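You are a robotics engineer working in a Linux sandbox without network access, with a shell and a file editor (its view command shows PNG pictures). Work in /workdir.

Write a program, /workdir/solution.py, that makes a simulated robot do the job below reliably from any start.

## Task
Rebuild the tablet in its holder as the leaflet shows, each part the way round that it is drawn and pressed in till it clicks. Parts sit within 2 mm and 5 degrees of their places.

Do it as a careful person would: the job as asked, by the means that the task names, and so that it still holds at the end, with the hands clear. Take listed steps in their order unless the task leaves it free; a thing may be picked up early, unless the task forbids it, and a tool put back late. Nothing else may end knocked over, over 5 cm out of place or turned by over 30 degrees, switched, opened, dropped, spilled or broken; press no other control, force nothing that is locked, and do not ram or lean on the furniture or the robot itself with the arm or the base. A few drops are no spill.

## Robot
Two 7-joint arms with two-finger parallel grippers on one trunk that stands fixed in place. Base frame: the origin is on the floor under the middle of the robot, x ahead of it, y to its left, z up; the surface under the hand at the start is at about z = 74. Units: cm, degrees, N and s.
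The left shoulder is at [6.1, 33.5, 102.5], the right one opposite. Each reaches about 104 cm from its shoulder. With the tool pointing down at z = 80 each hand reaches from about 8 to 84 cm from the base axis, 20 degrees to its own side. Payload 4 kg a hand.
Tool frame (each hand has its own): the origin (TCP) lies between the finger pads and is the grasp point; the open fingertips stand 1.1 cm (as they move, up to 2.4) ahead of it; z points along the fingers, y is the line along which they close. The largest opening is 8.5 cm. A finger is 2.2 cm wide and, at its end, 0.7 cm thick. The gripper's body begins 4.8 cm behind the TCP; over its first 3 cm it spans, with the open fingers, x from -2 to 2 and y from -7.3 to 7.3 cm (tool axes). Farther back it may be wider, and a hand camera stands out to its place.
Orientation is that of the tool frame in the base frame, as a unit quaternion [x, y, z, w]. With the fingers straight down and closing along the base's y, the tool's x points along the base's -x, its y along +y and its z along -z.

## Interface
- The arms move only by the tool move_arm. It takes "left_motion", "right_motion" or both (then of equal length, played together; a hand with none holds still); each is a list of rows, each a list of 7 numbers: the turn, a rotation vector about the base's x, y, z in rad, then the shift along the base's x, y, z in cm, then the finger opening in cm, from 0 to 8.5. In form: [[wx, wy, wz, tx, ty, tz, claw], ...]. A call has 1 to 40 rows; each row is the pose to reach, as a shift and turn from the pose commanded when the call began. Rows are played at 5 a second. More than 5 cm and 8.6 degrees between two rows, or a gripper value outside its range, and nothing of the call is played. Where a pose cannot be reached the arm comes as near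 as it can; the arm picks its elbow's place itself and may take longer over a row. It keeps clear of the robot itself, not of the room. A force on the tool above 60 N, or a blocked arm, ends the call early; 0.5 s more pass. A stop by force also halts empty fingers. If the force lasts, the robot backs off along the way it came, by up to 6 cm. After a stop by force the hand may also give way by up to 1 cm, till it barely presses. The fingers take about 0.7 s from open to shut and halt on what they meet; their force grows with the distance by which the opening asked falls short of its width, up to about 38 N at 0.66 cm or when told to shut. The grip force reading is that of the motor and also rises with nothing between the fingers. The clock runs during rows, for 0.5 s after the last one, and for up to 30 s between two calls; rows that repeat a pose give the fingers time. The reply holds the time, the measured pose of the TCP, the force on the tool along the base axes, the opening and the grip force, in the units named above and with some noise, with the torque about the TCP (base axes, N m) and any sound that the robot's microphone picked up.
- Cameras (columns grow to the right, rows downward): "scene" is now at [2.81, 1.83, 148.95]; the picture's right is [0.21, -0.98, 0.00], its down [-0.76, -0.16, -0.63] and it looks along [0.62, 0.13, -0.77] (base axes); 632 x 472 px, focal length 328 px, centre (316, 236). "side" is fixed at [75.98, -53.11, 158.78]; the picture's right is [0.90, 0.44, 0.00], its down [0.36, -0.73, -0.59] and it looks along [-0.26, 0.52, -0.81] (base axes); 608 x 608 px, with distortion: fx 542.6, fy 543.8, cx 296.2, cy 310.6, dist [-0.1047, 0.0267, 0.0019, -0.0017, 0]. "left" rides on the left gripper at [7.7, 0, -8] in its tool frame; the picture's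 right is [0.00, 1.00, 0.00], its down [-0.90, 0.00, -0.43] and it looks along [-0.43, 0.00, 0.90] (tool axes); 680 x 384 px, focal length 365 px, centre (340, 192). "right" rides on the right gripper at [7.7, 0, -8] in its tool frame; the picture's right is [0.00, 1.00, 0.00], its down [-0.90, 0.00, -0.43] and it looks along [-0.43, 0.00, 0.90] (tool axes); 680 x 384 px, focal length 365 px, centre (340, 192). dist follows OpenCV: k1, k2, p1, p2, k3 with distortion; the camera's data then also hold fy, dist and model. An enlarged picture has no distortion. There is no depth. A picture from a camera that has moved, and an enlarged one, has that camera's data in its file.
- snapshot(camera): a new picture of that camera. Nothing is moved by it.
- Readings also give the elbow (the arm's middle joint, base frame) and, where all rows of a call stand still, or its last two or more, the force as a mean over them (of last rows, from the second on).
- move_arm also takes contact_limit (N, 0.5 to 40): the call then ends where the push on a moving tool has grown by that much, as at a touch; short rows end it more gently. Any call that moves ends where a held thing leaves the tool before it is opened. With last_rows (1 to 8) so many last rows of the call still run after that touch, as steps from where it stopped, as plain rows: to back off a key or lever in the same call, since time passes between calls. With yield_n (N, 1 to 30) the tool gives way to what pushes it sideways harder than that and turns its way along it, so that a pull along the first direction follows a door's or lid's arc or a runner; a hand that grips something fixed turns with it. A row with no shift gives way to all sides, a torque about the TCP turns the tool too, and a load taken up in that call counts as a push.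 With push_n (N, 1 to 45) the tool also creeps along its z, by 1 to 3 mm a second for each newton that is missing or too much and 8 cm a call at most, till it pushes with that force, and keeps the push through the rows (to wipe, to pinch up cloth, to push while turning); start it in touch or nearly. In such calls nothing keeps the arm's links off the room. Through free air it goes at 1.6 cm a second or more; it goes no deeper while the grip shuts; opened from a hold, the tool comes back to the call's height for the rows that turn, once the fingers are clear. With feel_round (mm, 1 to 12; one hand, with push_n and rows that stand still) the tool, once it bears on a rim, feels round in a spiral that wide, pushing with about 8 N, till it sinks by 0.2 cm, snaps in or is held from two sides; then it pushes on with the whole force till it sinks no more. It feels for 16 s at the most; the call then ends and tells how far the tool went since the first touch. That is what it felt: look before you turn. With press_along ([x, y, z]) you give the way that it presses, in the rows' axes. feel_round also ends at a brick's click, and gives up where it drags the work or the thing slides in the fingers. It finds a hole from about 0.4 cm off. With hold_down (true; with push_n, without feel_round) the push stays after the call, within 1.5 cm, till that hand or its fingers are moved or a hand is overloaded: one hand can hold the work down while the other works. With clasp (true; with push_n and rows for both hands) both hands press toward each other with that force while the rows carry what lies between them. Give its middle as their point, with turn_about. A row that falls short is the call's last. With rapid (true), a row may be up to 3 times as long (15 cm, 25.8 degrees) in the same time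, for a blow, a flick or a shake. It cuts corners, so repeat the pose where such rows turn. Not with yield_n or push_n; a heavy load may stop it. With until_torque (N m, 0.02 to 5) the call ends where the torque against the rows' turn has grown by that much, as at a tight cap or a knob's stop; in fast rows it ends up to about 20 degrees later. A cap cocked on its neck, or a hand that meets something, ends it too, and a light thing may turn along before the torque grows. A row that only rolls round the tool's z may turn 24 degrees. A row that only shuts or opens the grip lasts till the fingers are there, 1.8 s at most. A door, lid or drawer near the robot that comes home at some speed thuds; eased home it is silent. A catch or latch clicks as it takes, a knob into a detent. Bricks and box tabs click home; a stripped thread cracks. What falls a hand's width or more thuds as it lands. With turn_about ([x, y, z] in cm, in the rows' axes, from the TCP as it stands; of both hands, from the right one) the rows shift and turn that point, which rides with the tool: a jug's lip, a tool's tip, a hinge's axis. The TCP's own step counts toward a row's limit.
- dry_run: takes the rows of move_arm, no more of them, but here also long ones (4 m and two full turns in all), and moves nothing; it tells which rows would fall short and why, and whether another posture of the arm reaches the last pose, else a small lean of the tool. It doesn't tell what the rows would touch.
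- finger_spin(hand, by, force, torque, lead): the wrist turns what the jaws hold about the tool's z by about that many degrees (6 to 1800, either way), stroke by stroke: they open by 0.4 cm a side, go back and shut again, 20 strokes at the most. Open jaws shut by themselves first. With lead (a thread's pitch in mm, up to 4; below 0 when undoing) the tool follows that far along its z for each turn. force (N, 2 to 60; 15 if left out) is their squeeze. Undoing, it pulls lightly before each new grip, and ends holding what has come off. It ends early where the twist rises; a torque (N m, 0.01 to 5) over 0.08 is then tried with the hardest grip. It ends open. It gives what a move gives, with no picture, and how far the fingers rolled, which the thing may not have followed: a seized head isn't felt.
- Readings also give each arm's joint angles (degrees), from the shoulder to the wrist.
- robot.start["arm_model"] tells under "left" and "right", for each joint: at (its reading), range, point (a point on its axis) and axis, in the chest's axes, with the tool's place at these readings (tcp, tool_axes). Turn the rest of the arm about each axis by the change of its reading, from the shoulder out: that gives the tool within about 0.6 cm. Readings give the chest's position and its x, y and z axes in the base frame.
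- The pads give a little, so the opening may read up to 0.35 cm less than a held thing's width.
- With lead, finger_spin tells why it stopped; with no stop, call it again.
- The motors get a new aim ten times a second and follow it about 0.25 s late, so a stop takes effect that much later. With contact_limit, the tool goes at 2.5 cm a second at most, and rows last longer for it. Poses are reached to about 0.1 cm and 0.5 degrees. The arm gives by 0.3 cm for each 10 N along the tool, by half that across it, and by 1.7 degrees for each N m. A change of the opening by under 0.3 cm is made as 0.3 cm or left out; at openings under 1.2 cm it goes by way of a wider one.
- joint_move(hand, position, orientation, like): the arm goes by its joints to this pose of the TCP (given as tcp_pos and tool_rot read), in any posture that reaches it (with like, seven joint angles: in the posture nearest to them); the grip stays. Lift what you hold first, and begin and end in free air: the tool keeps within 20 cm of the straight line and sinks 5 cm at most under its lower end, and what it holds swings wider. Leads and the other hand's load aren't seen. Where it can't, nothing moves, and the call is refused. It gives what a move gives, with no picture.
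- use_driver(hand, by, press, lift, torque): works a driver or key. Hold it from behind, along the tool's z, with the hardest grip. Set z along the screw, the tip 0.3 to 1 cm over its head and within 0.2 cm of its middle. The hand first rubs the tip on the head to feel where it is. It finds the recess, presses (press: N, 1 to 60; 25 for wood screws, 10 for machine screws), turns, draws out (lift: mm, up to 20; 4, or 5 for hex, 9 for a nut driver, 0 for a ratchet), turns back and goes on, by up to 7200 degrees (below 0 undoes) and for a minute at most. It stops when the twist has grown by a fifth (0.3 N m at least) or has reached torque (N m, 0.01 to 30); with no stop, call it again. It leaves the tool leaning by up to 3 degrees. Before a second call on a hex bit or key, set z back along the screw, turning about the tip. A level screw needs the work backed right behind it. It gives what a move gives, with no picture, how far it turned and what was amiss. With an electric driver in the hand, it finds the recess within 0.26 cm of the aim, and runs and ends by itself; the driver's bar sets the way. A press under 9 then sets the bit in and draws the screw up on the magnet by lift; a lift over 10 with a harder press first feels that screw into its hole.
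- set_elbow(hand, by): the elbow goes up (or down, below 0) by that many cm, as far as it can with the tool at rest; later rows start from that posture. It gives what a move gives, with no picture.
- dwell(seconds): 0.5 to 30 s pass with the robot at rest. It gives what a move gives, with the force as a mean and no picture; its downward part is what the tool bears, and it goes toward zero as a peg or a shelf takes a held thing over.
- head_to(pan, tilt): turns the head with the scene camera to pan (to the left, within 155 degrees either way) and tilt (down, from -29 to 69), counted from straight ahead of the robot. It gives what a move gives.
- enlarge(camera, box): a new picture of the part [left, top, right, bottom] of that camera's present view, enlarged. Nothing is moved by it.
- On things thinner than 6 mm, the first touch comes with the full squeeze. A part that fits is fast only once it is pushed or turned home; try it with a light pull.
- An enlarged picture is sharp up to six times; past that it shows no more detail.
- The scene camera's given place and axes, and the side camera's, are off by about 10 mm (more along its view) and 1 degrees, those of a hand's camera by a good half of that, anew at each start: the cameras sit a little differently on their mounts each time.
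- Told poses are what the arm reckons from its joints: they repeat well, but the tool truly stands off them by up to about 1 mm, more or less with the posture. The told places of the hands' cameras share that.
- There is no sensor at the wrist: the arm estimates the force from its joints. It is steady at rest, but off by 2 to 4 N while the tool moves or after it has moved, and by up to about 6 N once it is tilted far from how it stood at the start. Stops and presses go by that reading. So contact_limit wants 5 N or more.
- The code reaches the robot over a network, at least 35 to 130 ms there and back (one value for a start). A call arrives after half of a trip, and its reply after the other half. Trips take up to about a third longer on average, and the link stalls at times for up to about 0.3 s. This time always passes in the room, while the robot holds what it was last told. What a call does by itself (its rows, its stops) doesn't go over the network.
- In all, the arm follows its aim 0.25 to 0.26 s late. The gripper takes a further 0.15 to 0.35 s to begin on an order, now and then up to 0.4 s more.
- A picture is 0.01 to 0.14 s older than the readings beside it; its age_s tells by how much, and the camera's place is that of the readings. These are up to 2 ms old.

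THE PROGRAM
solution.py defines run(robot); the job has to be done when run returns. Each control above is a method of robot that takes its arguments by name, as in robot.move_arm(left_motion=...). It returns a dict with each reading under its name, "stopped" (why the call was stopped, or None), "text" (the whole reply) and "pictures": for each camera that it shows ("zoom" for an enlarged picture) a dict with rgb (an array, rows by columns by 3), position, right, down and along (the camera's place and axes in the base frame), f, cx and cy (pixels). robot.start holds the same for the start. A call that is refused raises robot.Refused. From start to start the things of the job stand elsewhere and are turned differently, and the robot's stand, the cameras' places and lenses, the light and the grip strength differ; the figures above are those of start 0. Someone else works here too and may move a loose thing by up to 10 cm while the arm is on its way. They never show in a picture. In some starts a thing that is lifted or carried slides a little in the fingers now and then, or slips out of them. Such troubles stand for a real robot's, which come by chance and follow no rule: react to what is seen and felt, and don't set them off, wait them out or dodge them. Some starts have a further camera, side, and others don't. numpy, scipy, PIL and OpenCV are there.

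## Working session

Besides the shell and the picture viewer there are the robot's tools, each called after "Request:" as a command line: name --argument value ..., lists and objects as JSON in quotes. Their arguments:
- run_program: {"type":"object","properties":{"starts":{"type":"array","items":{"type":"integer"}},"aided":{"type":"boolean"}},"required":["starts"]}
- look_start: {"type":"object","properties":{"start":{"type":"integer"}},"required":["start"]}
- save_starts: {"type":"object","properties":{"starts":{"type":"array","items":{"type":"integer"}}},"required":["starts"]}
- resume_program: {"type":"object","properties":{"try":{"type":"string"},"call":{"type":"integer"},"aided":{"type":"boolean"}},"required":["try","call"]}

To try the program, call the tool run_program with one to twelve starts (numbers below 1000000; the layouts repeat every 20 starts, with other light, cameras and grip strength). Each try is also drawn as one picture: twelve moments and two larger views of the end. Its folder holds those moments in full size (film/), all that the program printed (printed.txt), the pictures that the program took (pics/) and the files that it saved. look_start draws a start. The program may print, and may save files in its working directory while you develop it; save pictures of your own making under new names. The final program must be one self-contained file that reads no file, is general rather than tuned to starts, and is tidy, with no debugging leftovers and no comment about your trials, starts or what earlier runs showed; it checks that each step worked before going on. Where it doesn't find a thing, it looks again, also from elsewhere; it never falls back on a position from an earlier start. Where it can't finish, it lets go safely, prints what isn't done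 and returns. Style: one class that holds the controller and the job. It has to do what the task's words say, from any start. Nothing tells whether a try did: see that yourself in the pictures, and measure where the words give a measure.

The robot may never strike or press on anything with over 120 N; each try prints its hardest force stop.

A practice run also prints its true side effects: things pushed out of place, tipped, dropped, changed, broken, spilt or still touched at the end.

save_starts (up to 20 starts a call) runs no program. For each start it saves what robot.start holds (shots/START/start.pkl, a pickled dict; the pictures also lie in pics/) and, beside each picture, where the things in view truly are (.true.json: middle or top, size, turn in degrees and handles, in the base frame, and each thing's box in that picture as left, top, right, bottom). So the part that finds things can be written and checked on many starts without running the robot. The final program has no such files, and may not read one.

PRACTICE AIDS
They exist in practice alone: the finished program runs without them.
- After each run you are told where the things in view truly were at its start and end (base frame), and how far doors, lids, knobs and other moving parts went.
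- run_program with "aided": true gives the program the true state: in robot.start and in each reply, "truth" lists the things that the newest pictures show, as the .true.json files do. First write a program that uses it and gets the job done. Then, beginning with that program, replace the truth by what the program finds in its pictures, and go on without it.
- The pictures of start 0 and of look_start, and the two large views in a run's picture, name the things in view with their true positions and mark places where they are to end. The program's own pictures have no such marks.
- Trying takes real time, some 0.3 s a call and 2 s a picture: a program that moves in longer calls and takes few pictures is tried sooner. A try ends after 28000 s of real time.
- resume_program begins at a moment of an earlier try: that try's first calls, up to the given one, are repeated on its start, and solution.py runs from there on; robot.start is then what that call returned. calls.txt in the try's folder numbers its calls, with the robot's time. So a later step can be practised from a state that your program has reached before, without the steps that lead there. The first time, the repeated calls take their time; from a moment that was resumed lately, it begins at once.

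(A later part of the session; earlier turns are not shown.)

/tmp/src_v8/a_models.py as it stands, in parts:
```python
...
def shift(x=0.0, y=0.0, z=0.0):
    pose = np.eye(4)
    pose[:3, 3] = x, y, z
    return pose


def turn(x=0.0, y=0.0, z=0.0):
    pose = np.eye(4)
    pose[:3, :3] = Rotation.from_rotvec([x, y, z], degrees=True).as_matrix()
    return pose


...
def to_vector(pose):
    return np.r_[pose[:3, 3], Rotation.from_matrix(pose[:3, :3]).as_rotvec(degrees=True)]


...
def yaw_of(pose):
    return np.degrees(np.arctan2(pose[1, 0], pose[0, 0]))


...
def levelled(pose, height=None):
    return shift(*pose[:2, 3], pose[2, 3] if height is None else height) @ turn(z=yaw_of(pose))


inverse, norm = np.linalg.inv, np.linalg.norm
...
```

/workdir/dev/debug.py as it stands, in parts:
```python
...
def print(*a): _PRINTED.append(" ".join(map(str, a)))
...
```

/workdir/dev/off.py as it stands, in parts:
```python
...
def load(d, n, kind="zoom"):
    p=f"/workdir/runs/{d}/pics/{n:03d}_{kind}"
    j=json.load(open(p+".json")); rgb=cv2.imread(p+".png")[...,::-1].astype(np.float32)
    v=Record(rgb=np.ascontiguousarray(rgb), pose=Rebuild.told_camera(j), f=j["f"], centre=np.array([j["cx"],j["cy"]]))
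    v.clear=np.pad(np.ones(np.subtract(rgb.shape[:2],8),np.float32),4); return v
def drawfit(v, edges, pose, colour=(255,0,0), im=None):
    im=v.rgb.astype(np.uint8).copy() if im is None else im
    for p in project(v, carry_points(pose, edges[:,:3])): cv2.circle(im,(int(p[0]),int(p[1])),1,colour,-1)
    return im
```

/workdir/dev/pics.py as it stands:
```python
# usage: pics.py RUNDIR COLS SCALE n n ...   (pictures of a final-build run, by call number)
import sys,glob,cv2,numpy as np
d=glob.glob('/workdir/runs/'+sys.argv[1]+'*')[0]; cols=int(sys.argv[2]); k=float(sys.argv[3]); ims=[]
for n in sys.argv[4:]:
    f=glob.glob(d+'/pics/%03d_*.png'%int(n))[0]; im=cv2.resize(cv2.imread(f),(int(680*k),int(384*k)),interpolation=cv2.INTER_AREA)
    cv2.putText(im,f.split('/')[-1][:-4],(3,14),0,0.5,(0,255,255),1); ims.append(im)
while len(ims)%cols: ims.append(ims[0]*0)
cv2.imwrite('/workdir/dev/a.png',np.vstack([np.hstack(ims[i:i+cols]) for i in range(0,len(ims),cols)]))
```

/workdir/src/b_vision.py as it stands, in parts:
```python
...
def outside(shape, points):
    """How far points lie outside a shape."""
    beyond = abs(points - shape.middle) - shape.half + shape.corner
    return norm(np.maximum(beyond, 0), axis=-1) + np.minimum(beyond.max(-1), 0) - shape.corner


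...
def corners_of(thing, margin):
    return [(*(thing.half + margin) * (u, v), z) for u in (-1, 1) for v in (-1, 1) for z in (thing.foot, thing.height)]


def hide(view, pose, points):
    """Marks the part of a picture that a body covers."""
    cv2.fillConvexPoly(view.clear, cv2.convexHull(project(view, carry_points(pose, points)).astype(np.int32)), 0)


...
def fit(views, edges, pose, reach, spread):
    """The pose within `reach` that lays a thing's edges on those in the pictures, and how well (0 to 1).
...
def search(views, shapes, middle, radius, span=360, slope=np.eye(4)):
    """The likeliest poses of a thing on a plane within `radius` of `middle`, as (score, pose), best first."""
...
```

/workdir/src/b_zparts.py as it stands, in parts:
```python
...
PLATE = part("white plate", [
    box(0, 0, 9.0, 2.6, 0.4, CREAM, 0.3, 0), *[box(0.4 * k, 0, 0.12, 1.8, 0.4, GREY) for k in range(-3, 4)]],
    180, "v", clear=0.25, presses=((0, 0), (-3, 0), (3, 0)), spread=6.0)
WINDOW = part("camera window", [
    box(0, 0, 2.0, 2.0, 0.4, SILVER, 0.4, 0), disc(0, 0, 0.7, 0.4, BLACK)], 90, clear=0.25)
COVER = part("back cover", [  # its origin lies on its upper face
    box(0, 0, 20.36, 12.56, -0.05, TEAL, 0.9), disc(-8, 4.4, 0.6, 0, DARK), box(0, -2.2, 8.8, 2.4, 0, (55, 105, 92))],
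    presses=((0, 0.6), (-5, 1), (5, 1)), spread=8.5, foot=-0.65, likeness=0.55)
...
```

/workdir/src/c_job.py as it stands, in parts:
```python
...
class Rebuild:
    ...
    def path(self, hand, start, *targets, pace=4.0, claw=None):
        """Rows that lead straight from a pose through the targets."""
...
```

View /workdir/dev/b.png

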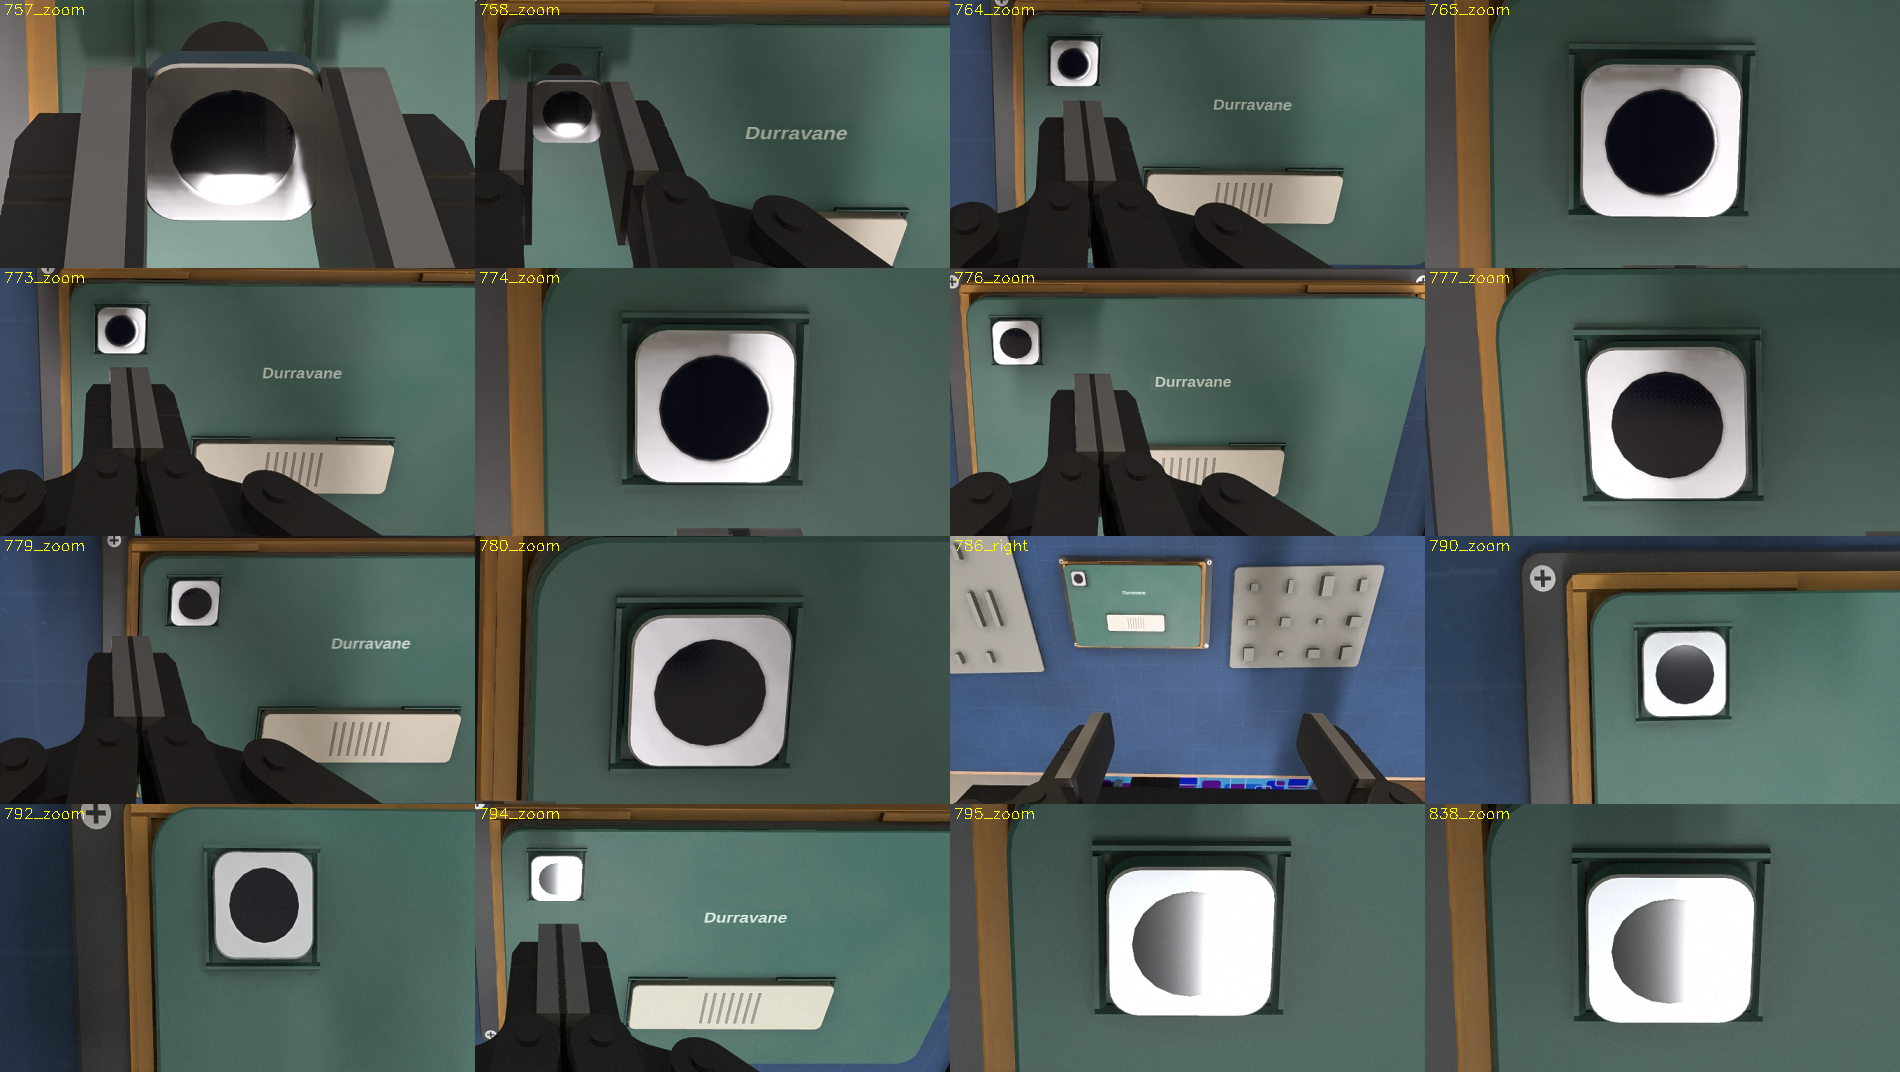

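```bash
cd /workdir && cat dev/off.py; cat runs/070_start145/pics/774_zoom.json; echo; sed -n 1,81p src/a_models.py | head -5; cat src/b_zparts.py | sed -n 1,139p
```

```text
import sys, json, cv2, numpy as np
src = "".join(open(f"/workdir/src/{n}.py").read() for n in ("a_models","b_vision","b_zparts","c_job"))
src = "\n".join(l for l in src.split("\n") if "LOGR" not in l)
exec(src)
np.set_printoptions(precision=2, suppress=True, linewidth=200)
def load(d, n, kind="zoom"):
    p=f"/workdir/runs/{d}/pics/{n:03d}_{kind}"
    j=json.load(open(p+".json")); rgb=cv2.imread(p+".png")[...,::-1].astype(np.float32)
    v=Record(rgb=np.ascontiguousarray(rgb), pose=Rebuild.told_camera(j), f=j["f"], centre=np.array([j["cx"],j["cy"]]))
    v.clear=np.pad(np.ones(np.subtract(rgb.shape[:2],8),np.float32),4); return v
def drawfit(v, edges, pose, colour=(255,0,0), im=None):
    im=v.rgb.astype(np.uint8).copy() if im is None else im
    for p in project(v, carry_points(pose, edges[:,:3])): cv2.circle(im,(int(p[0]),int(p[1])),1,colour,-1)
    return im
{"position": [74.5, 5.17, 93.12], "right": [0.0075, -1.0, -0.0036], "down": [-0.9641, -0.0081, 0.2655], "along": [-0.2656, 0.0015, -0.9641], "f": 1911.0, "cx": 242.6, "cy": 170.3, "age_s": 0.038}
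"""Rebuilds a tablet in its holder with two arms that are guided by their hand cameras.

Lengths are in cm, angles in degrees and poses are 4x4 matrices. A thing's own frame has
u to the right and v up as the leaflet draws it, and its origin under its middle.
"""


# ---------------------------------------------------------------- the tablet and its parts

def part(name, shapes, span=360, across="uv", low=-0.05, clear=0.3, presses=((0, 0),), spread=0.0,
         foot=0.0, likeness=0.72):
    """A kind of part, and how it is handled.

    span: the turn after which it looks the same; across: the axes along which the jaws may close;
    low: the fingertips' height over its foot when they hold it; clear: their height over its base when
    they let go; presses: where to press it in; spread: the opening for drawing it along by its top;
    likeness: the least match of its edges that counts as finding it.
    """
    return Record(name=name, shapes=shapes, edges=edges_of(shapes), span=span, across=across, low=low,
                  clear=clear, presses=presses, spread=spread, foot=foot, likeness=likeness,
                  half=shapes[0].half, height=max(shape.top for shape in shapes))


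def covers(thing, pose, place, margin):
    """Whether a place is within a margin of a thing's footprint."""
    return outside(thing.shapes[0], carry_points(inverse(pose), place)[..., :2]) < margin


def lies_of(thing):
    """The ways in which a part can lie, each as a kind of its own: face up, face down, and on an edge."""
    body, (width, depth), height = thing.shapes[0], 2 * thing.half, thing.height
    back = box(0, 0, width, depth, height, body.colour, body.corner, height - body.top)
    edges = [box(0, 0, length, body.top, tall, body.colour, 0, 0) for length, tall in {(width, depth), (depth, width)}
             if body.top > 0.15 * tall and length < 8]
    return [thing, part(thing.name, [back], min(thing.span, 180), "vu" if depth < width else "uv"),
            *[part(thing.name, [edge], 180, "u") for edge in edges]]


def fit_upright(view, thing, pose, reach, spread):
    """The pose and match of a part that is face up."""
    if thing is SPEAKER:  # its holes would pass for edges, and its outline is lost against a dark rim
        return fit([without_dots(view, pose[:3, 3], 0.15)], inner_edges(thing), pose, reach, spread)
    return fit([view], thing.edges, pose, reach, spread)


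def turned_round(view, thing, pose, match):
    """Whether a picture shows a part some quarter turns away from the pose that was fitted to it."""
    if match > 0.9 or len(thing.shapes) == 1:
        return False
    merit = match + markings([view], thing, pose)
    others = (fit_upright(view, thing, pose @ turn(z=angle), 0.55, [1, 1, 0, 0, 0, 10])
              for angle in range(90, thing.span, 90))
    return any(its + markings([view], thing, other) > merit + 0.15 for other, its in others)


def candidates(view, thing, place, radius):
    """Guesses at a part round a place, lying any way up or leaning on something, as (lie, score, pose)."""
    lies, slopes = lies_of(thing), [turn(*45 * turn(z=angle)[:3, 0]) for angle in range(0, 360, 45)]
    level = [(lie, *entry) for lie in lies for entry in search([view], lie.shapes, place, radius, lie.span)[:2]]
    leaning = [(thing, *search([view], thing.shapes, place, 1.4 * radius, thing.span, slope)[0]) for slope in slopes]
    return [entry for entry in level + sorted(leaning, key=lambda entry: -entry[1])[:2] if entry[1] > 0.3]


def locate_cover(views, place, radius):
    """The pose and match of the back cover round a place, where it may lean on anything."""
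    levels = [search(views[:1], COVER.shapes, place + (0, 0, rise), radius)[0] for rise in (0, 1.5, 3)]
    guess = max(levels, key=lambda entry: entry[0])[1]
    return best_of(fit(views, COVER.edges, guess @ turn(u, v) @ turn(z=yaw), 1.5, [2, 2, 2, 10, 10, 5])
                   for u in (-8, 0, 8) for v in (-6, 0, 6) for yaw in (0, 180))


def block_round(thing, pose):
    """The upright block that a tilted part fills, with some room below it, and that block's pose."""
    corners = carry_points(inverse(levelled(pose)) @ pose, corners_of(thing, 0))
    low, high = corners.min(0) - (0, 0, 0.3), corners.max(0)
    width, depth, height = high - low
    block = part(thing.name, [box(0, 0, width, depth, (height + thing.height + 0.3) / 2, GREY)])
    return block, levelled(pose) @ shift(*(low + high)[:2] / 2, low[2])


BOARD = part("main board", [
    box(0, 0, 11.2, 2.6, 0.12, GREEN, 0.1), box(4.3, 0, 0.8, 1.6, 0.35, CREAM),
    box(-2.6, 0, 3.03, 1.63, 0.4, GOLD), box(-2.6, 0, 2.7, 1.3, 0.41, DARK),
    box(1.4, 0, 1.83, 1.63, 0.4, GOLD), box(1.4, 0, 1.5, 1.3, 0.41, DARK)],
    across="v", low=-0.3, clear=0.42, presses=((-0.4, 0), (-2.6, 0), (1.4, 0)), spread=3.3)
WIDE_SHIELD = part("wide shield", shield_shapes(3.4), 180, clear=0.36)
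SMALL_SHIELD = part("small shield", shield_shapes(2.2), 180, "v", clear=0.36)
LARGE_CAMERA = part("large camera", camera_shapes(1.4, 0.48, 0.6, SILVER), 90, "u", 0.02)
SMALL_CAMERA = part("small camera", camera_shapes(1.0, 0.4, 0.5, GOLD), 90, "u")
MOTOR = part("vibration motor", [disc(0, 0, 0.6, 0.4, SILVER, 0), disc(0, 0, 0.42, 0.4, RED)], 1, clear=0.2)
READER = part("card reader", [
    box(0, 0, 2.23, 1.43, 0.28, CREAM, 0.1, 0), box(0, 0, 2.02, 1.22, 0.38, SILVER),
    *[box(u, v, 0.5, 0.14, 0.4, DARK) for u in (-0.5, 0.5) for v in (-0.26, 0.26)]], 180, "v", -0.17)
ANTENNA = part("antenna", [
    box(0, 0, 2.4, 0.9, 0.4, ORANGE, 0.1, 0), *[box(0.3 * k, 0, 0.13, 0.66, 0.4, GOLD) for k in range(-3, 4)]],
    180, "v")
CHARGER = part("charging board", [
    box(0, 0, 2.4, 2.0, 0.12, BLUE, 0.1), box(-0.6, 0, 0.7, 1.9, 0.46, DARK),
    box(0.73, 0, 0.84, 0.84, 0.42, SILVER, 0.1)], across="v", low=-0.25)
SOCKET = part("headphone socket", [
    box(0, 0, 1.6, 1.2, 0.55, BLUE, 0.1, 0), box(0.52, 0, 0.48, 1.08, 0.55, SILVER),
    *[box(u, 0, 0.16, 0.28, 0.55, GOLD) for u in (-0.6, -0.3, 0)]], low=0.08, clear=0.44)
SPEAKER = part("loudspeaker", [
    box(0, 0, 2.2, 3.0, 0.6, DARK, 0.25, 0), box(0, 0, 1.8, 2.6, 0.6, GREY, 0.25)], 180, "u", 0.12, 0.44)
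BATTERY = part("battery", [
    box(0, 0, 5.42, 7.42, 0.46, DARK, 0.1, 0.04), box(0, 3.22, 5.26, 0.82, 0.5, GOLD),
    box(0, -2.52, 3.0, 1.22, 0.5, SILVER)],
    across="u", low=0.0, clear=0.54, presses=((0, 0), (0, 2), (0, -2)), spread=3.3)
PLATE = part("white plate", [
    box(0, 0, 9.0, 2.6, 0.4, CREAM, 0.3, 0), *[box(0.4 * k, 0, 0.12, 1.8, 0.4, GREY) for k in range(-3, 4)]],
    180, "v", clear=0.25, presses=((0, 0), (-3, 0), (3, 0)), spread=6.0)
WINDOW = part("camera window", [
    box(0, 0, 2.0, 2.0, 0.4, SILVER, 0.4, 0), disc(0, 0, 0.7, 0.4, BLACK)], 90, clear=0.25)
COVER = part("back cover", [  # its origin lies on its upper face
    box(0, 0, 20.36, 12.56, -0.05, TEAL, 0.9), disc(-8, 4.4, 0.6, 0, DARK), box(0, -2.2, 8.8, 2.4, 0, (55, 105, 92))],
    presses=((0, 0.6), (-5, 1), (5, 1)), spread=8.5, foot=-0.65, likeness=0.55)
for ribbed in (ANTENNA, PLATE):  # evenly spaced ribs would also match one rib further on
    ribbed.edges = edges_of([*ribbed.shapes[:2], ribbed.shapes[-1]])
THICKNESS, NEAR_EDGE, FAR_EDGE = 0.65, np.array([0, -6.1, -0.65]), np.array([0, 6.28, -0.5])

POCKETS = [(BOARD, -0.8, 4.2), (LARGE_CAMERA, -8, 4.4), (SMALL_CAMERA, 6, 4.5), (MOTOR, -8, -0.5),
           (READER, -8, 1.9), (ANTENNA, 8, -0.9), (CHARGER, 8.2, 1.6), (SOCKET, 8.4, 4.5),
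           (SPEAKER, -8, -3.8), (SPEAKER, 8, -3.8), (BATTERY, -3.1, -1.5), (BATTERY, 3.1, -1.5)]
FLOOR = box(0, 0, 19.8, 12.0, 0, (150, 152, 152), 0.6)
TRACES = [box(u, -0.7, 0.25, 6.0, 0, ORANGE) for u in (-6.4, 6.4)]
MARKS = [box(u, v, 0.53, 0.28, 0, GOLD) for _, u, v in POCKETS]
SCREWS = [disc(u, v, 0.15, 0.02, (230, 230, 230))
          for u, v in ((-6.6, 1), (-9.3, 0.4), (-6.6, -5.2), (0, -5.6), (6.6, -5.2), (6.4, 3), (9.4, 3.3))]
TABLET = part("tablet", [
    box(0, 0, 21.2, 13.4, 0, ORANGE), box(0, 0, 20.4, 12.6, 0.37, DARK, 0.9), FLOOR, *TRACES,
    *[box(u, v, *(2 * p.half + rim), 0, colour) for p, u, v in POCKETS for rim, colour in ((0.3, DARK), (0, GREY))],
    *MARKS])
TABLET.edges = edges_of([FLOOR, *TRACES, *MARKS, *SCREWS])[len(edges_of([FLOOR])):]
TABLET.edges = TABLET.edges[(abs(abs(TABLET.edges[:, 0]) - 6.4) > 0.1) | (abs(TABLET.edges[:, 4]) < 0.99)]

# The leaflet's steps: a part, what it goes into, and its place there.
STEPS = [(thing, TABLET, shift(u, v)) for thing, u, v in POCKETS]
STEPS[1:1] = [(WIDE_SHIELD, BOARD, shift(-2.6, 0, 0.12)), (SMALL_SHIELD, BOARD, shift(1.4, 0, 0.12))]
CLOSED = shift(z=0.87)
STEPS += [(COVER, TABLET, CLOSED), (PLATE, COVER, shift(0, -2.2)), (WINDOW, COVER, shift(-8, 4.4))]
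KINDS = list({thing.name: thing for thing, _, _ in STEPS}.values())

STAND, PEDESTAL, MAT, TABLE = 1.3, -0.45, -1.37, -1.95  # where loose parts lie, from the tablet's floor
DETENT = 0.1                                # a part lies this high in its place until it is pressed in
```

```bash
cd /workdir && sed -n 1,200p src/b_vision.py
```

```text
# ---------------------------------------------------------------- pictures

def outline(shape, spacing):
    """Points along a shape's edge and their outward normals."""
    points, normals = [], []
    inner = shape.half - shape.corner
    for quarter, sign in enumerate(np.array([(1, 1), (-1, 1), (-1, -1), (1, -1)])):
        axis = quarter % 2
        count = int(round(2 * inner[1 - axis] / spacing))
        normal = np.eye(2)[axis] * sign
        for k in range(count):
            along = inner[1 - axis] * ((2 * k + 1) / count - 1)
            points.append(normal * shape.half + np.eye(2)[1 - axis] * along)
            normals.append(normal)
        count = int(np.ceil(1.5 * shape.corner / spacing))
        for k in range(count):
            angle = np.pi / 2 * (quarter + (k + 0.5) / count)
            normals.append(np.array([np.cos(angle), np.sin(angle)]))
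            points.append(inner * sign + shape.corner * normals[-1])
    return shape.middle + np.reshape(points, (-1, 2)), np.reshape(normals, (-1, 2))


def outside(shape, points):
    """How far points lie outside a shape."""
    beyond = abs(points - shape.middle) - shape.half + shape.corner
    return norm(np.maximum(beyond, 0), axis=-1) + np.minimum(beyond.max(-1), 0) - shape.corner


def edges_of(shapes):
    """Rows of point, normal, whether the edge is a side's foot, and the step in colour across it."""
    rows = []
    for index, shape in enumerate(shapes):
        under = [other for other in shapes[:index] if outside(other, shape.middle) < 0]
        step = np.log(np.add(under[-1].colour, 25) / np.add(shape.colour, 25)) if under else np.zeros(3)
        points, normals = outline(shape, 0.04 + 0.08 * np.sqrt(shape.half.sum()))
        bevel = 0.0 if shape.foot is None else 0.022
        rows += [[*(p - bevel * n), shape.top, *n, 0, 0, *step] for p, n in zip(points, normals)]
        if bevel:
            rows += [[*p, shape.foot + bevel, *n, 0, 1, *step] for p, n in zip(points, normals)]
    return np.array(rows)


def inner_edges(thing):
    return thing.edges[len(edges_of(thing.shapes[:1])):]


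def project(view, points):
    local = (np.asarray(points, float) - view.pose[:3, 3]) @ view.pose[:3, :3]
    return view.centre + view.f * local[..., :2] / np.maximum(local[..., 2:], 0.1)


def corners_of(thing, margin):
    return [(*(thing.half + margin) * (u, v), z) for u in (-1, 1) for v in (-1, 1) for z in (thing.foot, thing.height)]


def hide(view, pose, points):
    """Marks the part of a picture that a body covers."""
    cv2.fillConvexPoly(view.clear, cv2.convexHull(project(view, carry_points(pose, points)).astype(np.int32)), 0)


def sample(image, pixels):
    pixels = (np.clip(pixels, -9, 9999) - 0.5).astype(np.float32)
    return cv2.remap(image, pixels[..., 0], pixels[..., 1], cv2.INTER_LINEAR)


def softened(view, place, size):
    """The picture, blurred by about `size` cm as seen at a place."""
    return cv2.GaussianBlur(view.rgb, (0, 0), max(0.5, size * view.f / norm(place - view.pose[:3, 3])))


def without_dots(view, place, size):
    """A view without the dark dots that are under `size` cm across as seen at a place."""
    across = int(size * view.f / norm(place - view.pose[:3, 3])) | 1
    spot = cv2.getStructuringElement(cv2.MORPH_ELLIPSE, (across, across))
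    return Record(**{**vars(view), "rgb": cv2.morphologyEx(view.rgb, cv2.MORPH_CLOSE, spot)})


def edge_profiles(views, edges, pose, reach):
    """For each edge point in sight: the contrast along a line across it, and how the pose moves it."""
    contrasts, slopes = [np.zeros((0, 41))], [np.zeros((0, 6))]
    for view in views:
        rays = edges[:, :3] - carry_points(inverse(pose), view.pose[:3, 3])
        facing = -np.sum(rays * edges[:, 3:6], 1) / norm(rays, axis=1)
        clear = sample(view.clear, project(view, carry_points(pose, edges[:, :3]))[None])[0] > 0.99
        keep = clear & ((edges[:, 6] == 0) | (facing > 0.2))
        if not keep.any():
            continue
        points, normals, rays = edges[keep, :3], edges[keep, 3:6], rays[keep]
        lines = points[:, None] + normals[:, None] * (np.arange(-21, 22) * reach / 20)[:, None]
        blur = max(0.02, reach / 18)
        colours = sample(softened(view, pose[:3, 3], blur), project(view, carry_points(pose, lines)))
        steps = (colours[:, 2:] - colours[:, :-2]) / (colours.mean(axis=1, keepdims=True) + 25)
        contrast = norm(steps, axis=2) * max(blur, 0.8 * norm(rays, axis=1).mean() / view.f) / (reach / 10)
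        wanted = edges[keep, None, 7:]
        alike = (np.sum(steps * wanted, 2) + 1e-9) / (norm(steps, axis=2) * norm(wanted, axis=2) + 1e-9)
        contrast *= np.clip(1.3 * alike, 0.15, 1)
        seen = normals - np.outer(np.sum(normals * rays, 1) / rays[:, 2], [0, 0, 1])
        contrasts.append(contrast)
        slopes.append(np.c_[seen, np.radians(np.cross(points, seen))])
    return np.vstack(contrasts), np.vstack(slopes)


def guesses(views, edges, pose, reach, angle):
    """The few shifts and turns of a pose, in its own plane, that put its edges on the most contrast."""
    contrast, slopes = edge_profiles(views, edges, pose, reach)
    if len(contrast) < 12:
        return []
    angle = min(angle, 0.7 * reach / max(abs(slopes[:, 5]).max(), 1e-3))
    shifts = np.linspace(-0.8, 0.8, 25) * reach
    grid = np.array(list(itertools.product(shifts, shifts, np.linspace(-angle, angle, 13))))
    index = np.rint(grid @ slopes[:, [0, 1, 5]].T * 20 / reach).astype(int) + 21
    strength = np.pad(contrast / (contrast + 0.06), ((0, 0), (1, 1)), mode="mean")
    votes, best = strength[np.arange(len(strength)), np.clip(index, 0, 42)].sum(1), []
    enough = 0.8 * votes.max()
    while len(best) < 4 and votes.max() >= enough > 0:
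        u, v, yaw = grid[votes.argmax()]
        best.append(pose @ shift(u, v) @ turn(z=yaw))
        votes[np.hypot(grid[:, 0] - u, grid[:, 1] - v) < max(0.1, 0.2 * reach)] = 0
    return best


def refine(views, edges, pose, reach, expected, spread):
    """Pulls a pose onto the nearest edges. Gives it with the share of edge points that then match."""
    spread = np.maximum(spread, 1e-4)
    for span in [reach / 3 ** k for k in range(1, 4) if reach / 3 ** k > 0.15] + [0.12, 0.1]:
        contrast, slopes = edge_profiles(views, edges, pose, span)
        if len(contrast) < 12:
            return pose, 0.0
        offsets, rows, step = np.linspace(-span, span, 41), np.arange(len(contrast)), np.zeros(6)
        peaks = contrast[:, 1:-1] * (contrast[:, 1:-1] >= contrast[:, :-2]) * (contrast[:, 1:-1] > contrast[:, 2:])
        moved = to_vector(inverse(expected) @ pose)
        for width in np.array([0.4, 0.35, 0.3, 0.3, 0.3]) * span:
            near = np.exp(-0.5 * ((offsets[1:-1] - (slopes @ step)[:, None]) / (1.2 * width)) ** 2)
            best = (peaks * near).argmax(1) + 1
            before, peak, after = (contrast[rows, best + k] for k in (-1, 0, 1))
            between = np.clip((after - before) / (4 * peak - 2 * before - 2 * after + 1e-9), -1, 1)
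            found = offsets[best] + between * span / 20
            weight = peak / (peak + 0.06) / (1 + ((found - slopes @ step) / width) ** 2) / (0.5 * span) ** 2
            step = np.linalg.solve(slopes.T * weight @ slopes + np.diag(spread ** -2.0),
                                   slopes.T * weight @ found - moved / spread ** 2)
        pose = pose @ from_vector(step)
    return pose, np.mean((abs(found - slopes @ step) < 0.04) * np.minimum(peak / 0.05, 1))


def best_of(fits):
    return max(fits, key=lambda entry: entry[1])


def fit(views, edges, pose, reach, spread):
    """The pose within `reach` that lays a thing's edges on those in the pictures, and how well (0 to 1).

    `spread` says how uncertain each of the pose's six values is.
    """
    return best_of(refine(views, edges, guess, reach, pose, spread)
                   for guess in guesses(views, edges, pose, reach, 3 * spread[5]) + [pose])


def at_height(view, pose, height):
    """The pose slid along its line of sight to another height."""
    ray = pose[:3, 3] - view.pose[:3, 3]
    return shift(*ray * (height - pose[2, 3]) / ray[2]) @ pose


def locate(views, thing, guess, heights):
    """The pose and match of a thing, perhaps tilted, at any of some heights, from a guess in the first picture."""
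    first, edges, top = views[0], thing.edges, shift(z=thing.shapes[0].top)

    def at(pose, height):
        return at_height(first, pose @ top, height + top[2, 3]) @ inverse(top)

    def judged(pose, match):  # the pictures need not agree to a hair
        apart = [refine([view], edges, pose, 0.5, pose, [1, 1, 0, 0, 0, 0]) for view in views]
        alone = np.mean([own_match - norm((own - pose)[:3, 3]) for own, own_match in apart])
        return pose, max(match, alone) + 0.08 * (tilt_of(pose) < 1)

    spread = [1, 1, 0, 0, 0, 4] if tilt_of(guess) < 1 else [1, 1, 0, 10, 10, 5]
    guess = best_of(fit([first], edges, at(guess, height), 0.4, spread) for height in heights[1::3])[0]
    starts = [at(guess, height) for height in heights]
    pose, match = best_of(judged(*refine(views, edges, start, 0.9, start, [1, 1, 1, 0, 0, 4])) for start in starts)
    tilted = [pose @ top @ turn(u, v) @ inverse(top) for u in (-22, 0, 22) for v in (-22, 0, 22) if match < 0.95]
    return best_of([(pose, match)] + [judged(*fit(views, edges, start, 0.5, [1, 1, 1, 12, 12, 5])) for start in tilted])


def markings(views, thing, pose):
    """How well the markings on a part's face match at a pose (0 to 1)."""
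    return refine(views, inner_edges(thing), pose, 0.1, pose, np.zeros(6))[1]


def stands_out(view, thing, pose):
    """Whether a face of a thing's plain colour lies at a pose and differs from what is on all four sides of it."""
    def colour(middle, half):
        points = carry_points(pose @ shift(*middle, thing.height), floor_grid(half, 20))
        return np.log(sample(view.rgb, project(view, points)).mean((0, 1)) + 25)

    inside = colour((0, 0), 0.6 * thing.half)
    steps = [abs(colour(way * (thing.half + 0.12), 0.6 * thing.half * abs(way[::-1])) - inside).max()
             for way in np.array([(1, 0), (0, 1), (-1, 0), (0, -1)])]
    return min(steps) > 0.2 and np.ptp(inside - np.log(np.add(thing.shapes[0].colour, 25))) < 0.55
```

```bash
cd /workdir && cat > dev/t30.py <<'EOF'
import sys; sys.path.insert(0,'dev')
from off import *
d="070_start145"
ims=[]
for a,b in ((764,765),(773,774),(776,777),(779,780),(794,795),(837,838)):
    va,vb=load(d,a),load(d,b)
    seat=shift(-8,4.4)
    c0=shift(65.0,-3.0,76.83)@turn(z=-90)
    # the window first
    s,g=search([vb],WINDOW.shapes,(c0@seat)[:3,3],2,90)[0]
    g=shift(*g[:3,3])@turn(z=-90)
    w,m=fit([vb],WINDOW.edges,g,0.5,[1,1,0,0,0,10])
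    known=levelled(shift(*(w[:3,3]-(c0@seat)[:3,3]))@c0,76.83)
    edges=COVER.edges
    edges=edges[outside(PLATE.shapes[0],edges[:,:2]-np.array([0,-2.2]))>0.1]
    hide(va,known@seat,corners_of(WINDOW,0.15))
    out=[]
    for reach in (0.25,0.8):
        p,mm=fit([va],edges,known,reach,[0.3,0.3,0.04,0,0,0.3])
        out.append((round(mm,2),to_vector(inverse(p@seat)@w)))
        im=drawfit(va,edges,p,(255,0,0) if reach<0.5 else (0,0,255),None if reach<0.5 else im)
    ims.append(cv2.resize(im,(900,508))[...,::-1])
    print(a,b,'window',round(m,2),w[:3,3],round(yaw_of(w),1),out)
cv2.imwrite('dev/a.png',np.vstack([np.hstack(ims[i:i+2]) for i in (0,2,4)]))
EOF
python3 dev/t30.py
```

```text
764 765 window 1.0 [69.84  4.3  76.83] -89.9 [(np.float64(0.93), array([-0.07, -0.06, -0.  ,  0.  , -0.  ,  0.02])), (np.float64(0.91), array([-0.02, -0.  , -0.  ,  0.  ,  0.  ,  0.14]))]
773 774 window 1.0 [69.85  4.33 76.83] -89.9 [(np.float64(0.92), array([-0.08, -0.01, -0.  ,  0.  , -0.  , -0.  ])), (np.float64(0.92), array([-0.04,  0.01, -0.  ,  0.  ,  0.  ,  0.3 ]))]
776 777 window 1.0 [69.87  4.3  76.83] -89.8 [(np.float64(0.96), array([ 0.22, -0.24,  0.01, -0.  , -0.  ,  0.27])), (np.float64(0.96), array([ 0.22, -0.24,  0.02, -0.  , -0.  ,  0.28]))]
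779 780 window 1.0 [69.86  4.35 76.83] -89.5 [(np.float64(0.87), array([0.05, 0.07, 0.  , 0.  , 0.  , 0.31])), (np.float64(0.87), array([ 0.06,  0.07, -0.  ,  0.  ,  0.  ,  0.33]))]
794 795 window 0.83 [69.29  4.76 76.83] -89.9 [(np.float64(0.82), array([ 0.01,  0.  ,  0.05, -0.  , -0.  , -0.05])), (np.float64(0.83), array([ 0.01,  0.  ,  0.04, -0.  , -0.  , -0.04]))]
837 838 window 0.84 [69.32  4.68 76.83] -89.6 [(np.float64(0.82), array([-0.04,  0.  ,  0.04, -0.  , -0.  ,  0.16])), (np.float64(0.8), array([ 0.06,  0.  ,  0.05, -0.  , -0.  ,  0.19]))]
```

```bash
cd /workdir && for r in 038 041 044 053 054 060 062 064 070; do cat runs/${r}_start*/printed.txt; done | sed 's/stopped in row [0-9]*//' | cut -c1-110 | sort | uniq -c | sort -rn | head -60
```

```text
     87 The tablet is rebuilt.
     24 back cover: it does not sit right in its place
     23 loudspeaker: it does not click in
     13 battery: the left arm stopped:  (left hand): the held thing left the tool; the commanded pose is now the measu
     10 headphone socket: the grip missed it
      7 headphone socket: it had to be drawn clear
      6 white plate: the left arm stopped:  (left hand): the held thing left the tool; the commanded pose is now the m
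      6 loudspeaker: the right arm stopped:  (right hand): the held thing left the tool; the commanded pose is now the
      5 headphone socket: the left arm stopped:  (left hand): the held thing left the tool; the commanded pose is now 
      4 camera window: the right arm stopped:  (right hand): the held thing left the tool; the commanded pose is now t
      3 wide shield: there is no room for the fingers
      3 wide shield: the right arm stopped:  (right hand): the held thing left the tool; the commanded pose is now the
      2 wide shield: the left arm stopped:  (left hand): the held thing left the tool; the commanded pose is now the m
      2 vibration motor: the right arm stopped:  (right hand): the held thing left the tool; the commanded pose is now
      2 small shield: the right arm stopped:  (right hand): the held thing left the tool; the commanded pose is now th
      2 loudspeaker: it had to be turned over
      2 headphone socket: it lies the wrong way round
      2 card reader: the left arm stopped:  (left hand): the held thing left the tool; the commanded pose is now the m
      2 battery: the grip missed it
      2 back cover: it does not click in
      2 antenna: the right arm stopped:  (right hand): the held thing left the tool; the commanded pose is now the mea
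      1 wide shield: the grip missed it
      1 wide shield: it had to be drawn clear
      1 vibration motor: there is no room for the fingers
      1 vibration motor: the grip missed it
      1 vibration motor: it is not to be seen
      1 vibration motor: it had to be turned over
      1 small camera: the right arm stopped:  (right hand): the held thing left the tool; the commanded pose is now th
      1 small camera: the left arm stopped:  (left hand): the held thing left the tool; the commanded pose is now the 
      1 main board: the left arm stopped:  (left hand): the held thing left the tool; the commanded pose is now the me
      1 loudspeaker: there is no room for the fingers
      1 loudspeaker: the grip missed it
      1 loudspeaker: it had to be drawn clear
      1 loudspeaker: it does not sit right in its place
      1 loudspeaker: it does not go into its place
      1 large camera: the left arm stopped:  (left hand): the held thing left the tool; the commanded pose is now the 
      1 large camera: the grip missed it
      1 large camera: it does not lie where it should
      1 headphone socket: there is no room for the fingers
      1 headphone socket: it had to be turned over
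      1 headphone socket: it does not sit right in its place
      1 headphone socket: it does not lie where it should
      1 charging board: it does not go into its place
      1 card reader: the grip missed it
      1 camera window: it had to be turned over
      1 camera window: it found no way there; nothing moved
      1 camera window: it does not sit right in its place
      1 battery: there is no room for the fingers
      1 battery: it slipped out of the fingers
      1 battery: it had to be drawn clear
      1 battery: it does not lie flat where it was seen
      1 Not fitted: loudspeaker, loudspeaker, battery, battery, back cover, white plate, camera window
      1 Not fitted: headphone socket, loudspeaker, loudspeaker, battery, battery, back cover, white plate, camera wind
      1 Not fitted: back cover, white plate, camera window
```

View /workdir/dev/a.png

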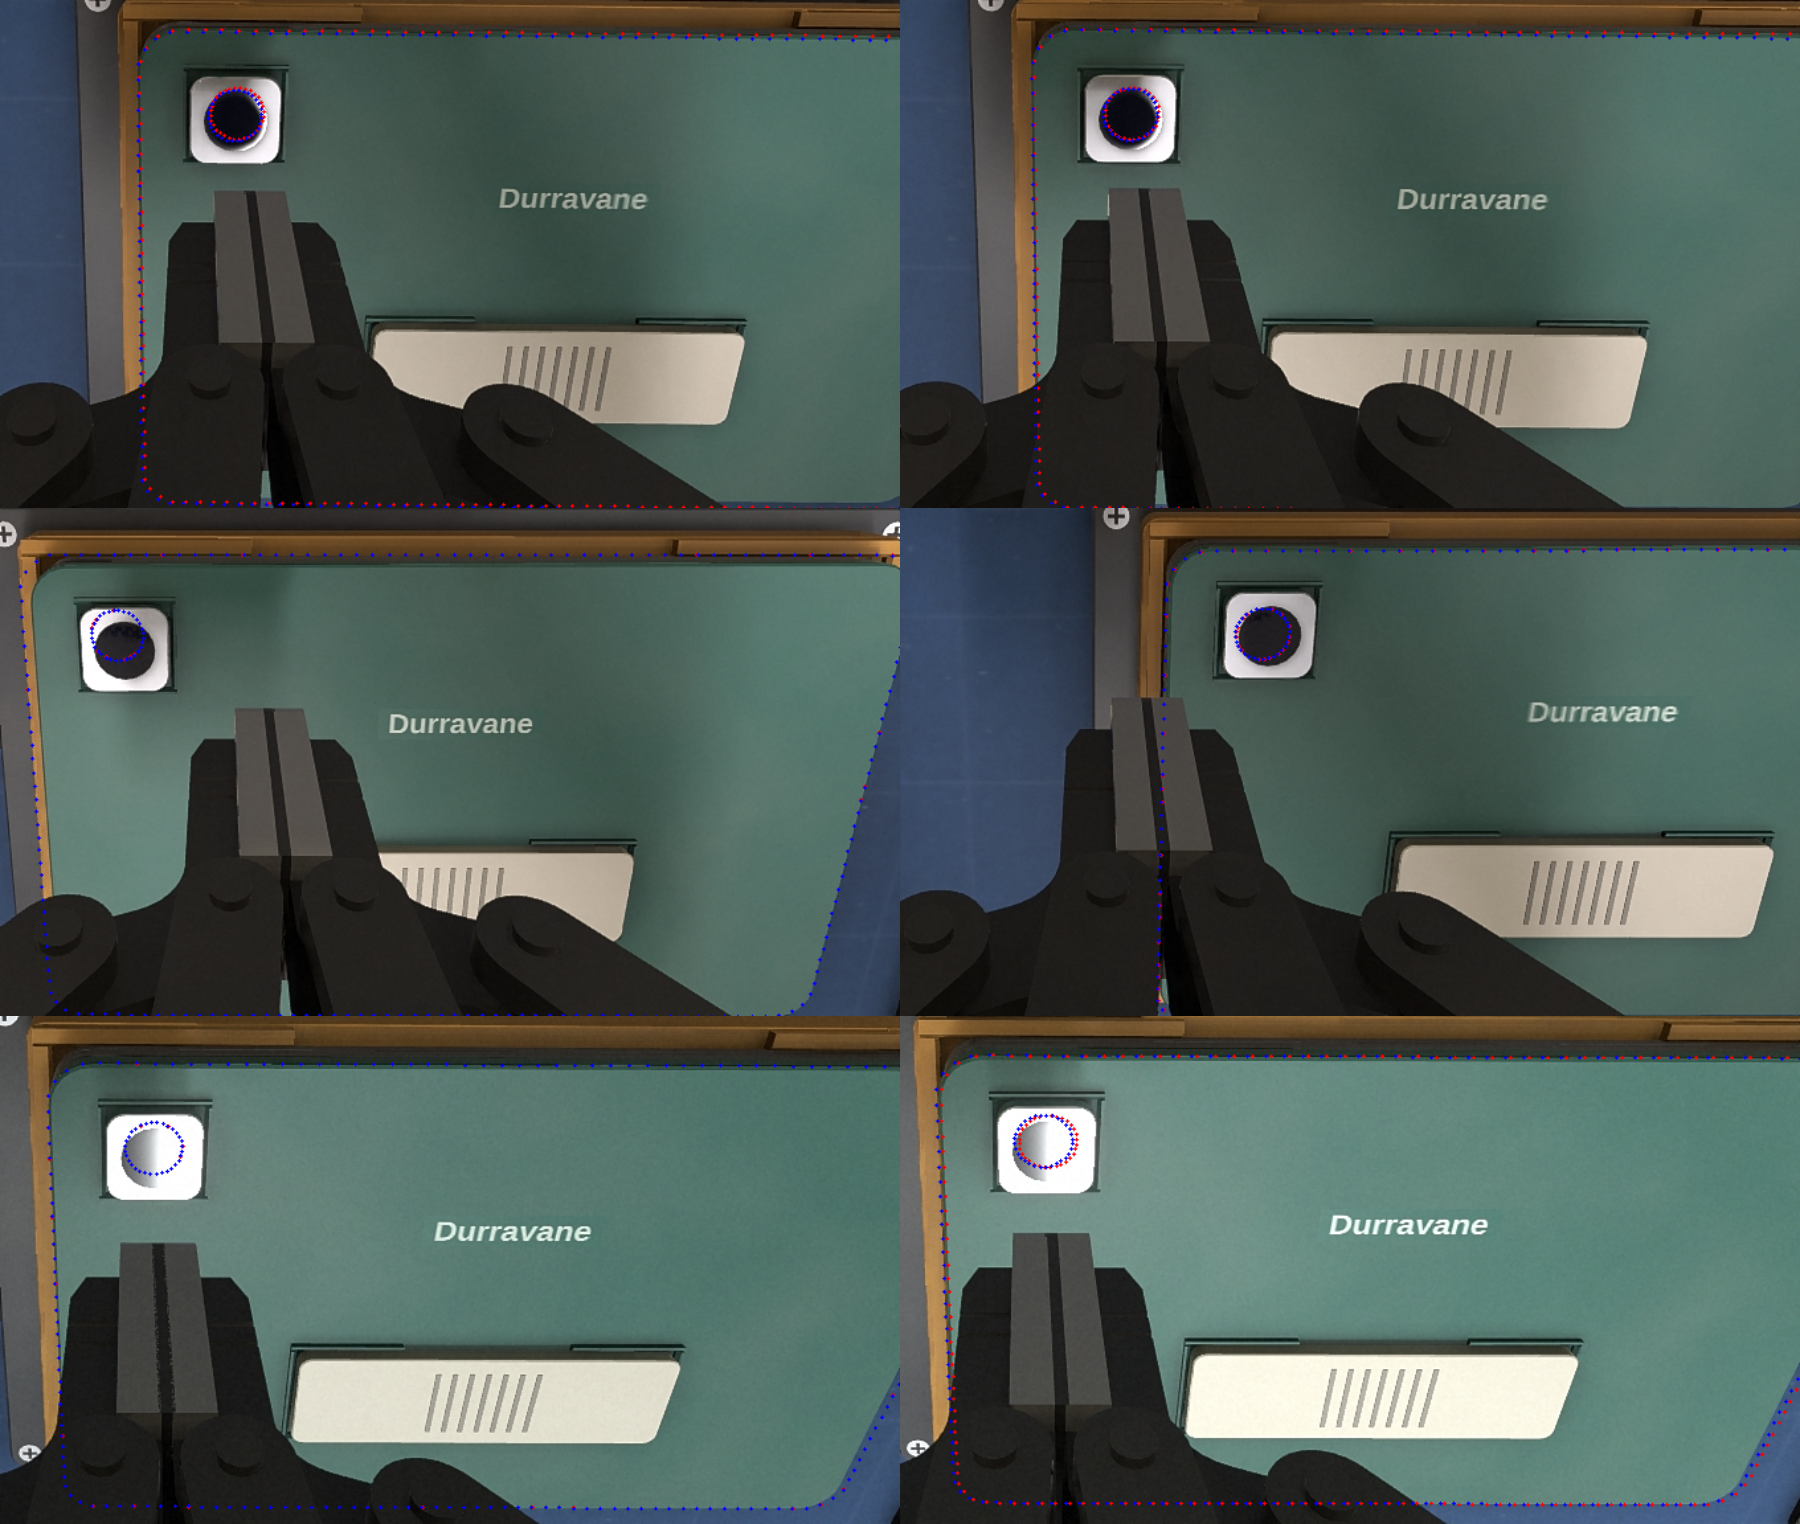

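```bash
cd /workdir && for s in 142 149 151; do echo $s; ls runs/070_start$s/pics | grep png | sed 's/.png//; s/_zoom/z/; s/_left/L/; s/_right/R/' | tr '\n' ' '; echo; done
```

```text
142
000L 000R 000_scene 000_side 002L 003R 009L 012L 014L 017L 020L 022L 031R 034R 036R 039R 041R 048R 049z 050z 051z 053z 054z 055z 056z 058z 059z 061z 062z 063z 067L 068z 069z 071z 072z 076L 080z 082z 086L 089L 090z 093z 094z 101z 102z 117z 118z 123R 126z 128z 133R 135R 136z 139z 140z 147z 148z 160z 161z 166R 169z 171z 175R 177R 178z 182z 183z 189z 190z 199z 200z 205R 208z 210z 214R 216R 217z 221z 222z 228z 229z 239z 240z 244R 248z 250z 254R 256R 257z 260z 261z 268z 269z 278z 279z 284R 287z 289z 293R 295R 296z 300z 301z 307z 308z 318z 319z 323R 326z 328z 333R 335R 336z 339z 340z 346z 347z 357z 358z 362R 365z 367z 372R 374R 375z 378z 379z 385z 386z 393z 395z 404z 405z 409R 412z 415z 419R 421R 422z 425z 426z 432z 433z 442z 443z 447R 450z 452z 456R 458R 459z 462z 463z 470z 471z 481z 482z 486R 489z 491z 496R 498R 499z 502z 503z 509z 510z 517z 518z 526z 527z 534z 535z 542z 543z 551z 552z 563R 567z 569z 571L 575L 577L 580z 588z 590z 594L 596L 597z 600z 601z 607z 608z 621z 623z 624z 628R 631z 633z 637R 639R 640z 643z 644z 650z 651z 660z 661z 665L 668z 670z 674L 676L 677z 680z 681z 687z 688z 705z 706z 710L 713z 715z 719L 721L 722z 725z 726z 732z 733z 744z 745z 749R 750z 753R 755z 757z 766L 767z 775z 781z 787z 800z 804L 807z 809z 813L 815L 816z 819z 820z 826z 827z 837z 838z 843R 846z 848z 852R 854R 855z 858z 859z 865z 866z 875z 876z 
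149
000L 000R 000_scene 000_side 002L 003R 008L 011L 013L 016L 019L 021L 031R 033R 036R 039R 041R 048R 049z 050z 051z 052z 054z 055z 056z 057z 059z 060z 061z 062z 067L 068z 070z 071z 072z 076L 080z 082z 087L 089L 090z 093z 094z 101z 102z 116z 117z 122R 124R 127z 129z 134R 136R 137z 141z 151z 153z 158L 160L 161z 164z 165z 172z 173z 184z 185z 189R 191R 195z 197z 201R 203R 204z 207z 218z 220z 224L 226L 227z 230z 231z 238z 239z 249z 250z 254R 256R 260z 262z 266R 268R 269z 272z 282z 283z 290R 293z 295z 299z 301z 305L 307L 308z 311z 312z 318z 319z 328z 329z 333R 336z 338z 343R 345R 346z 349z 350z 356z 357z 369z 370z 374R 379z 381z 385L 387L 388z 391z 392z 398z 399z 409z 410z 414R 416R 419z 421z 425R 428R 429z 432z 441z 443z 448L 450L 451z 454z 455z 461z 462z 470z 471z 476R 478R 481z 483z 487R 489R 490z 493z 503z 505z 509L 511L 512z 515z 516z 522z 523z 532z 534z 538R 541z 543z 547R 549R 550z 553z 554z 560z 561z 572z 573z 577R 581z 583z 588L 590L 591z 594z 595z 601z 602z 608z 609z 620z 621z 626R 630z 632z 636L 638L 639z 642z 643z 649z 650z 662z 663z 667R 670z 672z 676R 678R 679z 682z 683z 689z 690z 703z 704z 708L 711z 713z 717L 719L 720z 723z 724z 730z 731z 740z 741z 745L 748z 750z 754L 756L 757z 760z 761z 767z 768z 777z 778z 783R 784z 787R 789z 791z 799L 800z 809z 815z 828z 832L 835z 838z 842L 844L 845z 848z 849z 855z 856z 865z 866z 870R 872R 875z 877z 881R 883R 884z 887z 897z 899z 903L 905L 906z 909z 910z 916z 917z 926z 927z 
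151
000L 000R 000_scene 000_side 002L 003R 009L 012L 014L 017L 020L 022L 031R 034R 036R 039R 041R 048R 049z 050z 051z 052z 054z 055z 056z 057z 059z 060z 061z 062z 067L 068z 069z 071z 072z 076L 080z 082z 087L 089L 090z 093z 094z 101z 102z 116z 117z 122R 125z 127z 132R 134R 135z 138z 139z 146z 147z 158z 159z 164R 167z 169z 173R 175R 177z 180z 181z 187z 188z 197z 198z 203R 206z 208z 212R 214R 215z 219z 220z 226z 227z 237z 238z 242R 246z 248z 252R 254R 255z 258z 259z 266z 267z 276z 277z 282R 285z 287z 291R 293R 294z 298z 299z 305z 306z 314z 315z 320R 323z 325z 329R 331R 332z 336z 337z 343z 344z 353z 354z 359R 362z 364z 368R 370R 371z 374z 375z 382z 383z 392z 393z 398R 401z 403z 407R 409R 410z 413z 414z 420z 421z 431z 432z 436R 439z 441z 445R 447R 448z 452z 453z 459z 460z 461z 467R 469z 471z 474R 478R 480R 483z 493z 495z 499L 501L 502z 514R 516z 518z 521z 522z 528R 530z 532z 536z 538z 542R 544R 545z 548z 549z 555z 556z 563z 564z 580z 582z 583z 587R 590z 592z 597R 599R 600z 603z 604z 610z 611z 622z 623z 627R 630z 633z 637R 639R 640z 643z 644z 650z 651z 661z 662z 666L 669z 671z 676L 678L 679z 682z 683z 689z 690z 706z 707z 712L 715z 717z 721L 723L 724z 727z 728z 734z 735z 744z 745z 749R 750z 754R 756z 758z 766L 767z 775z 781z 792z 796L 799z 801z 805L 807L 808z 811z 812z 819z 820z 831z 832z 836R 839z 841z 845R 847R 848z 851z 852z 858z 859z 868z 869z 870z 
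```

```bash
cd /workdir && python3 dev/pics.py 070_start142 4 0.7 502 503 509 510 518 527 552 563 567 575 580 588 607 621 623 725; cp dev/a.png dev/p142.png
python3 dev/pics.py 070_start149 4 0.7 254 256 262 269 272 282 283 290 293 299 308 328; cp dev/a.png dev/p149.png
python3 dev/pics.py 070_start151 4 0.7 448 452 459 460 461 469 478 483 493 502 516 521 522 530 582 728; cp dev/a.png dev/p151.png
```

```text
(no output)
```

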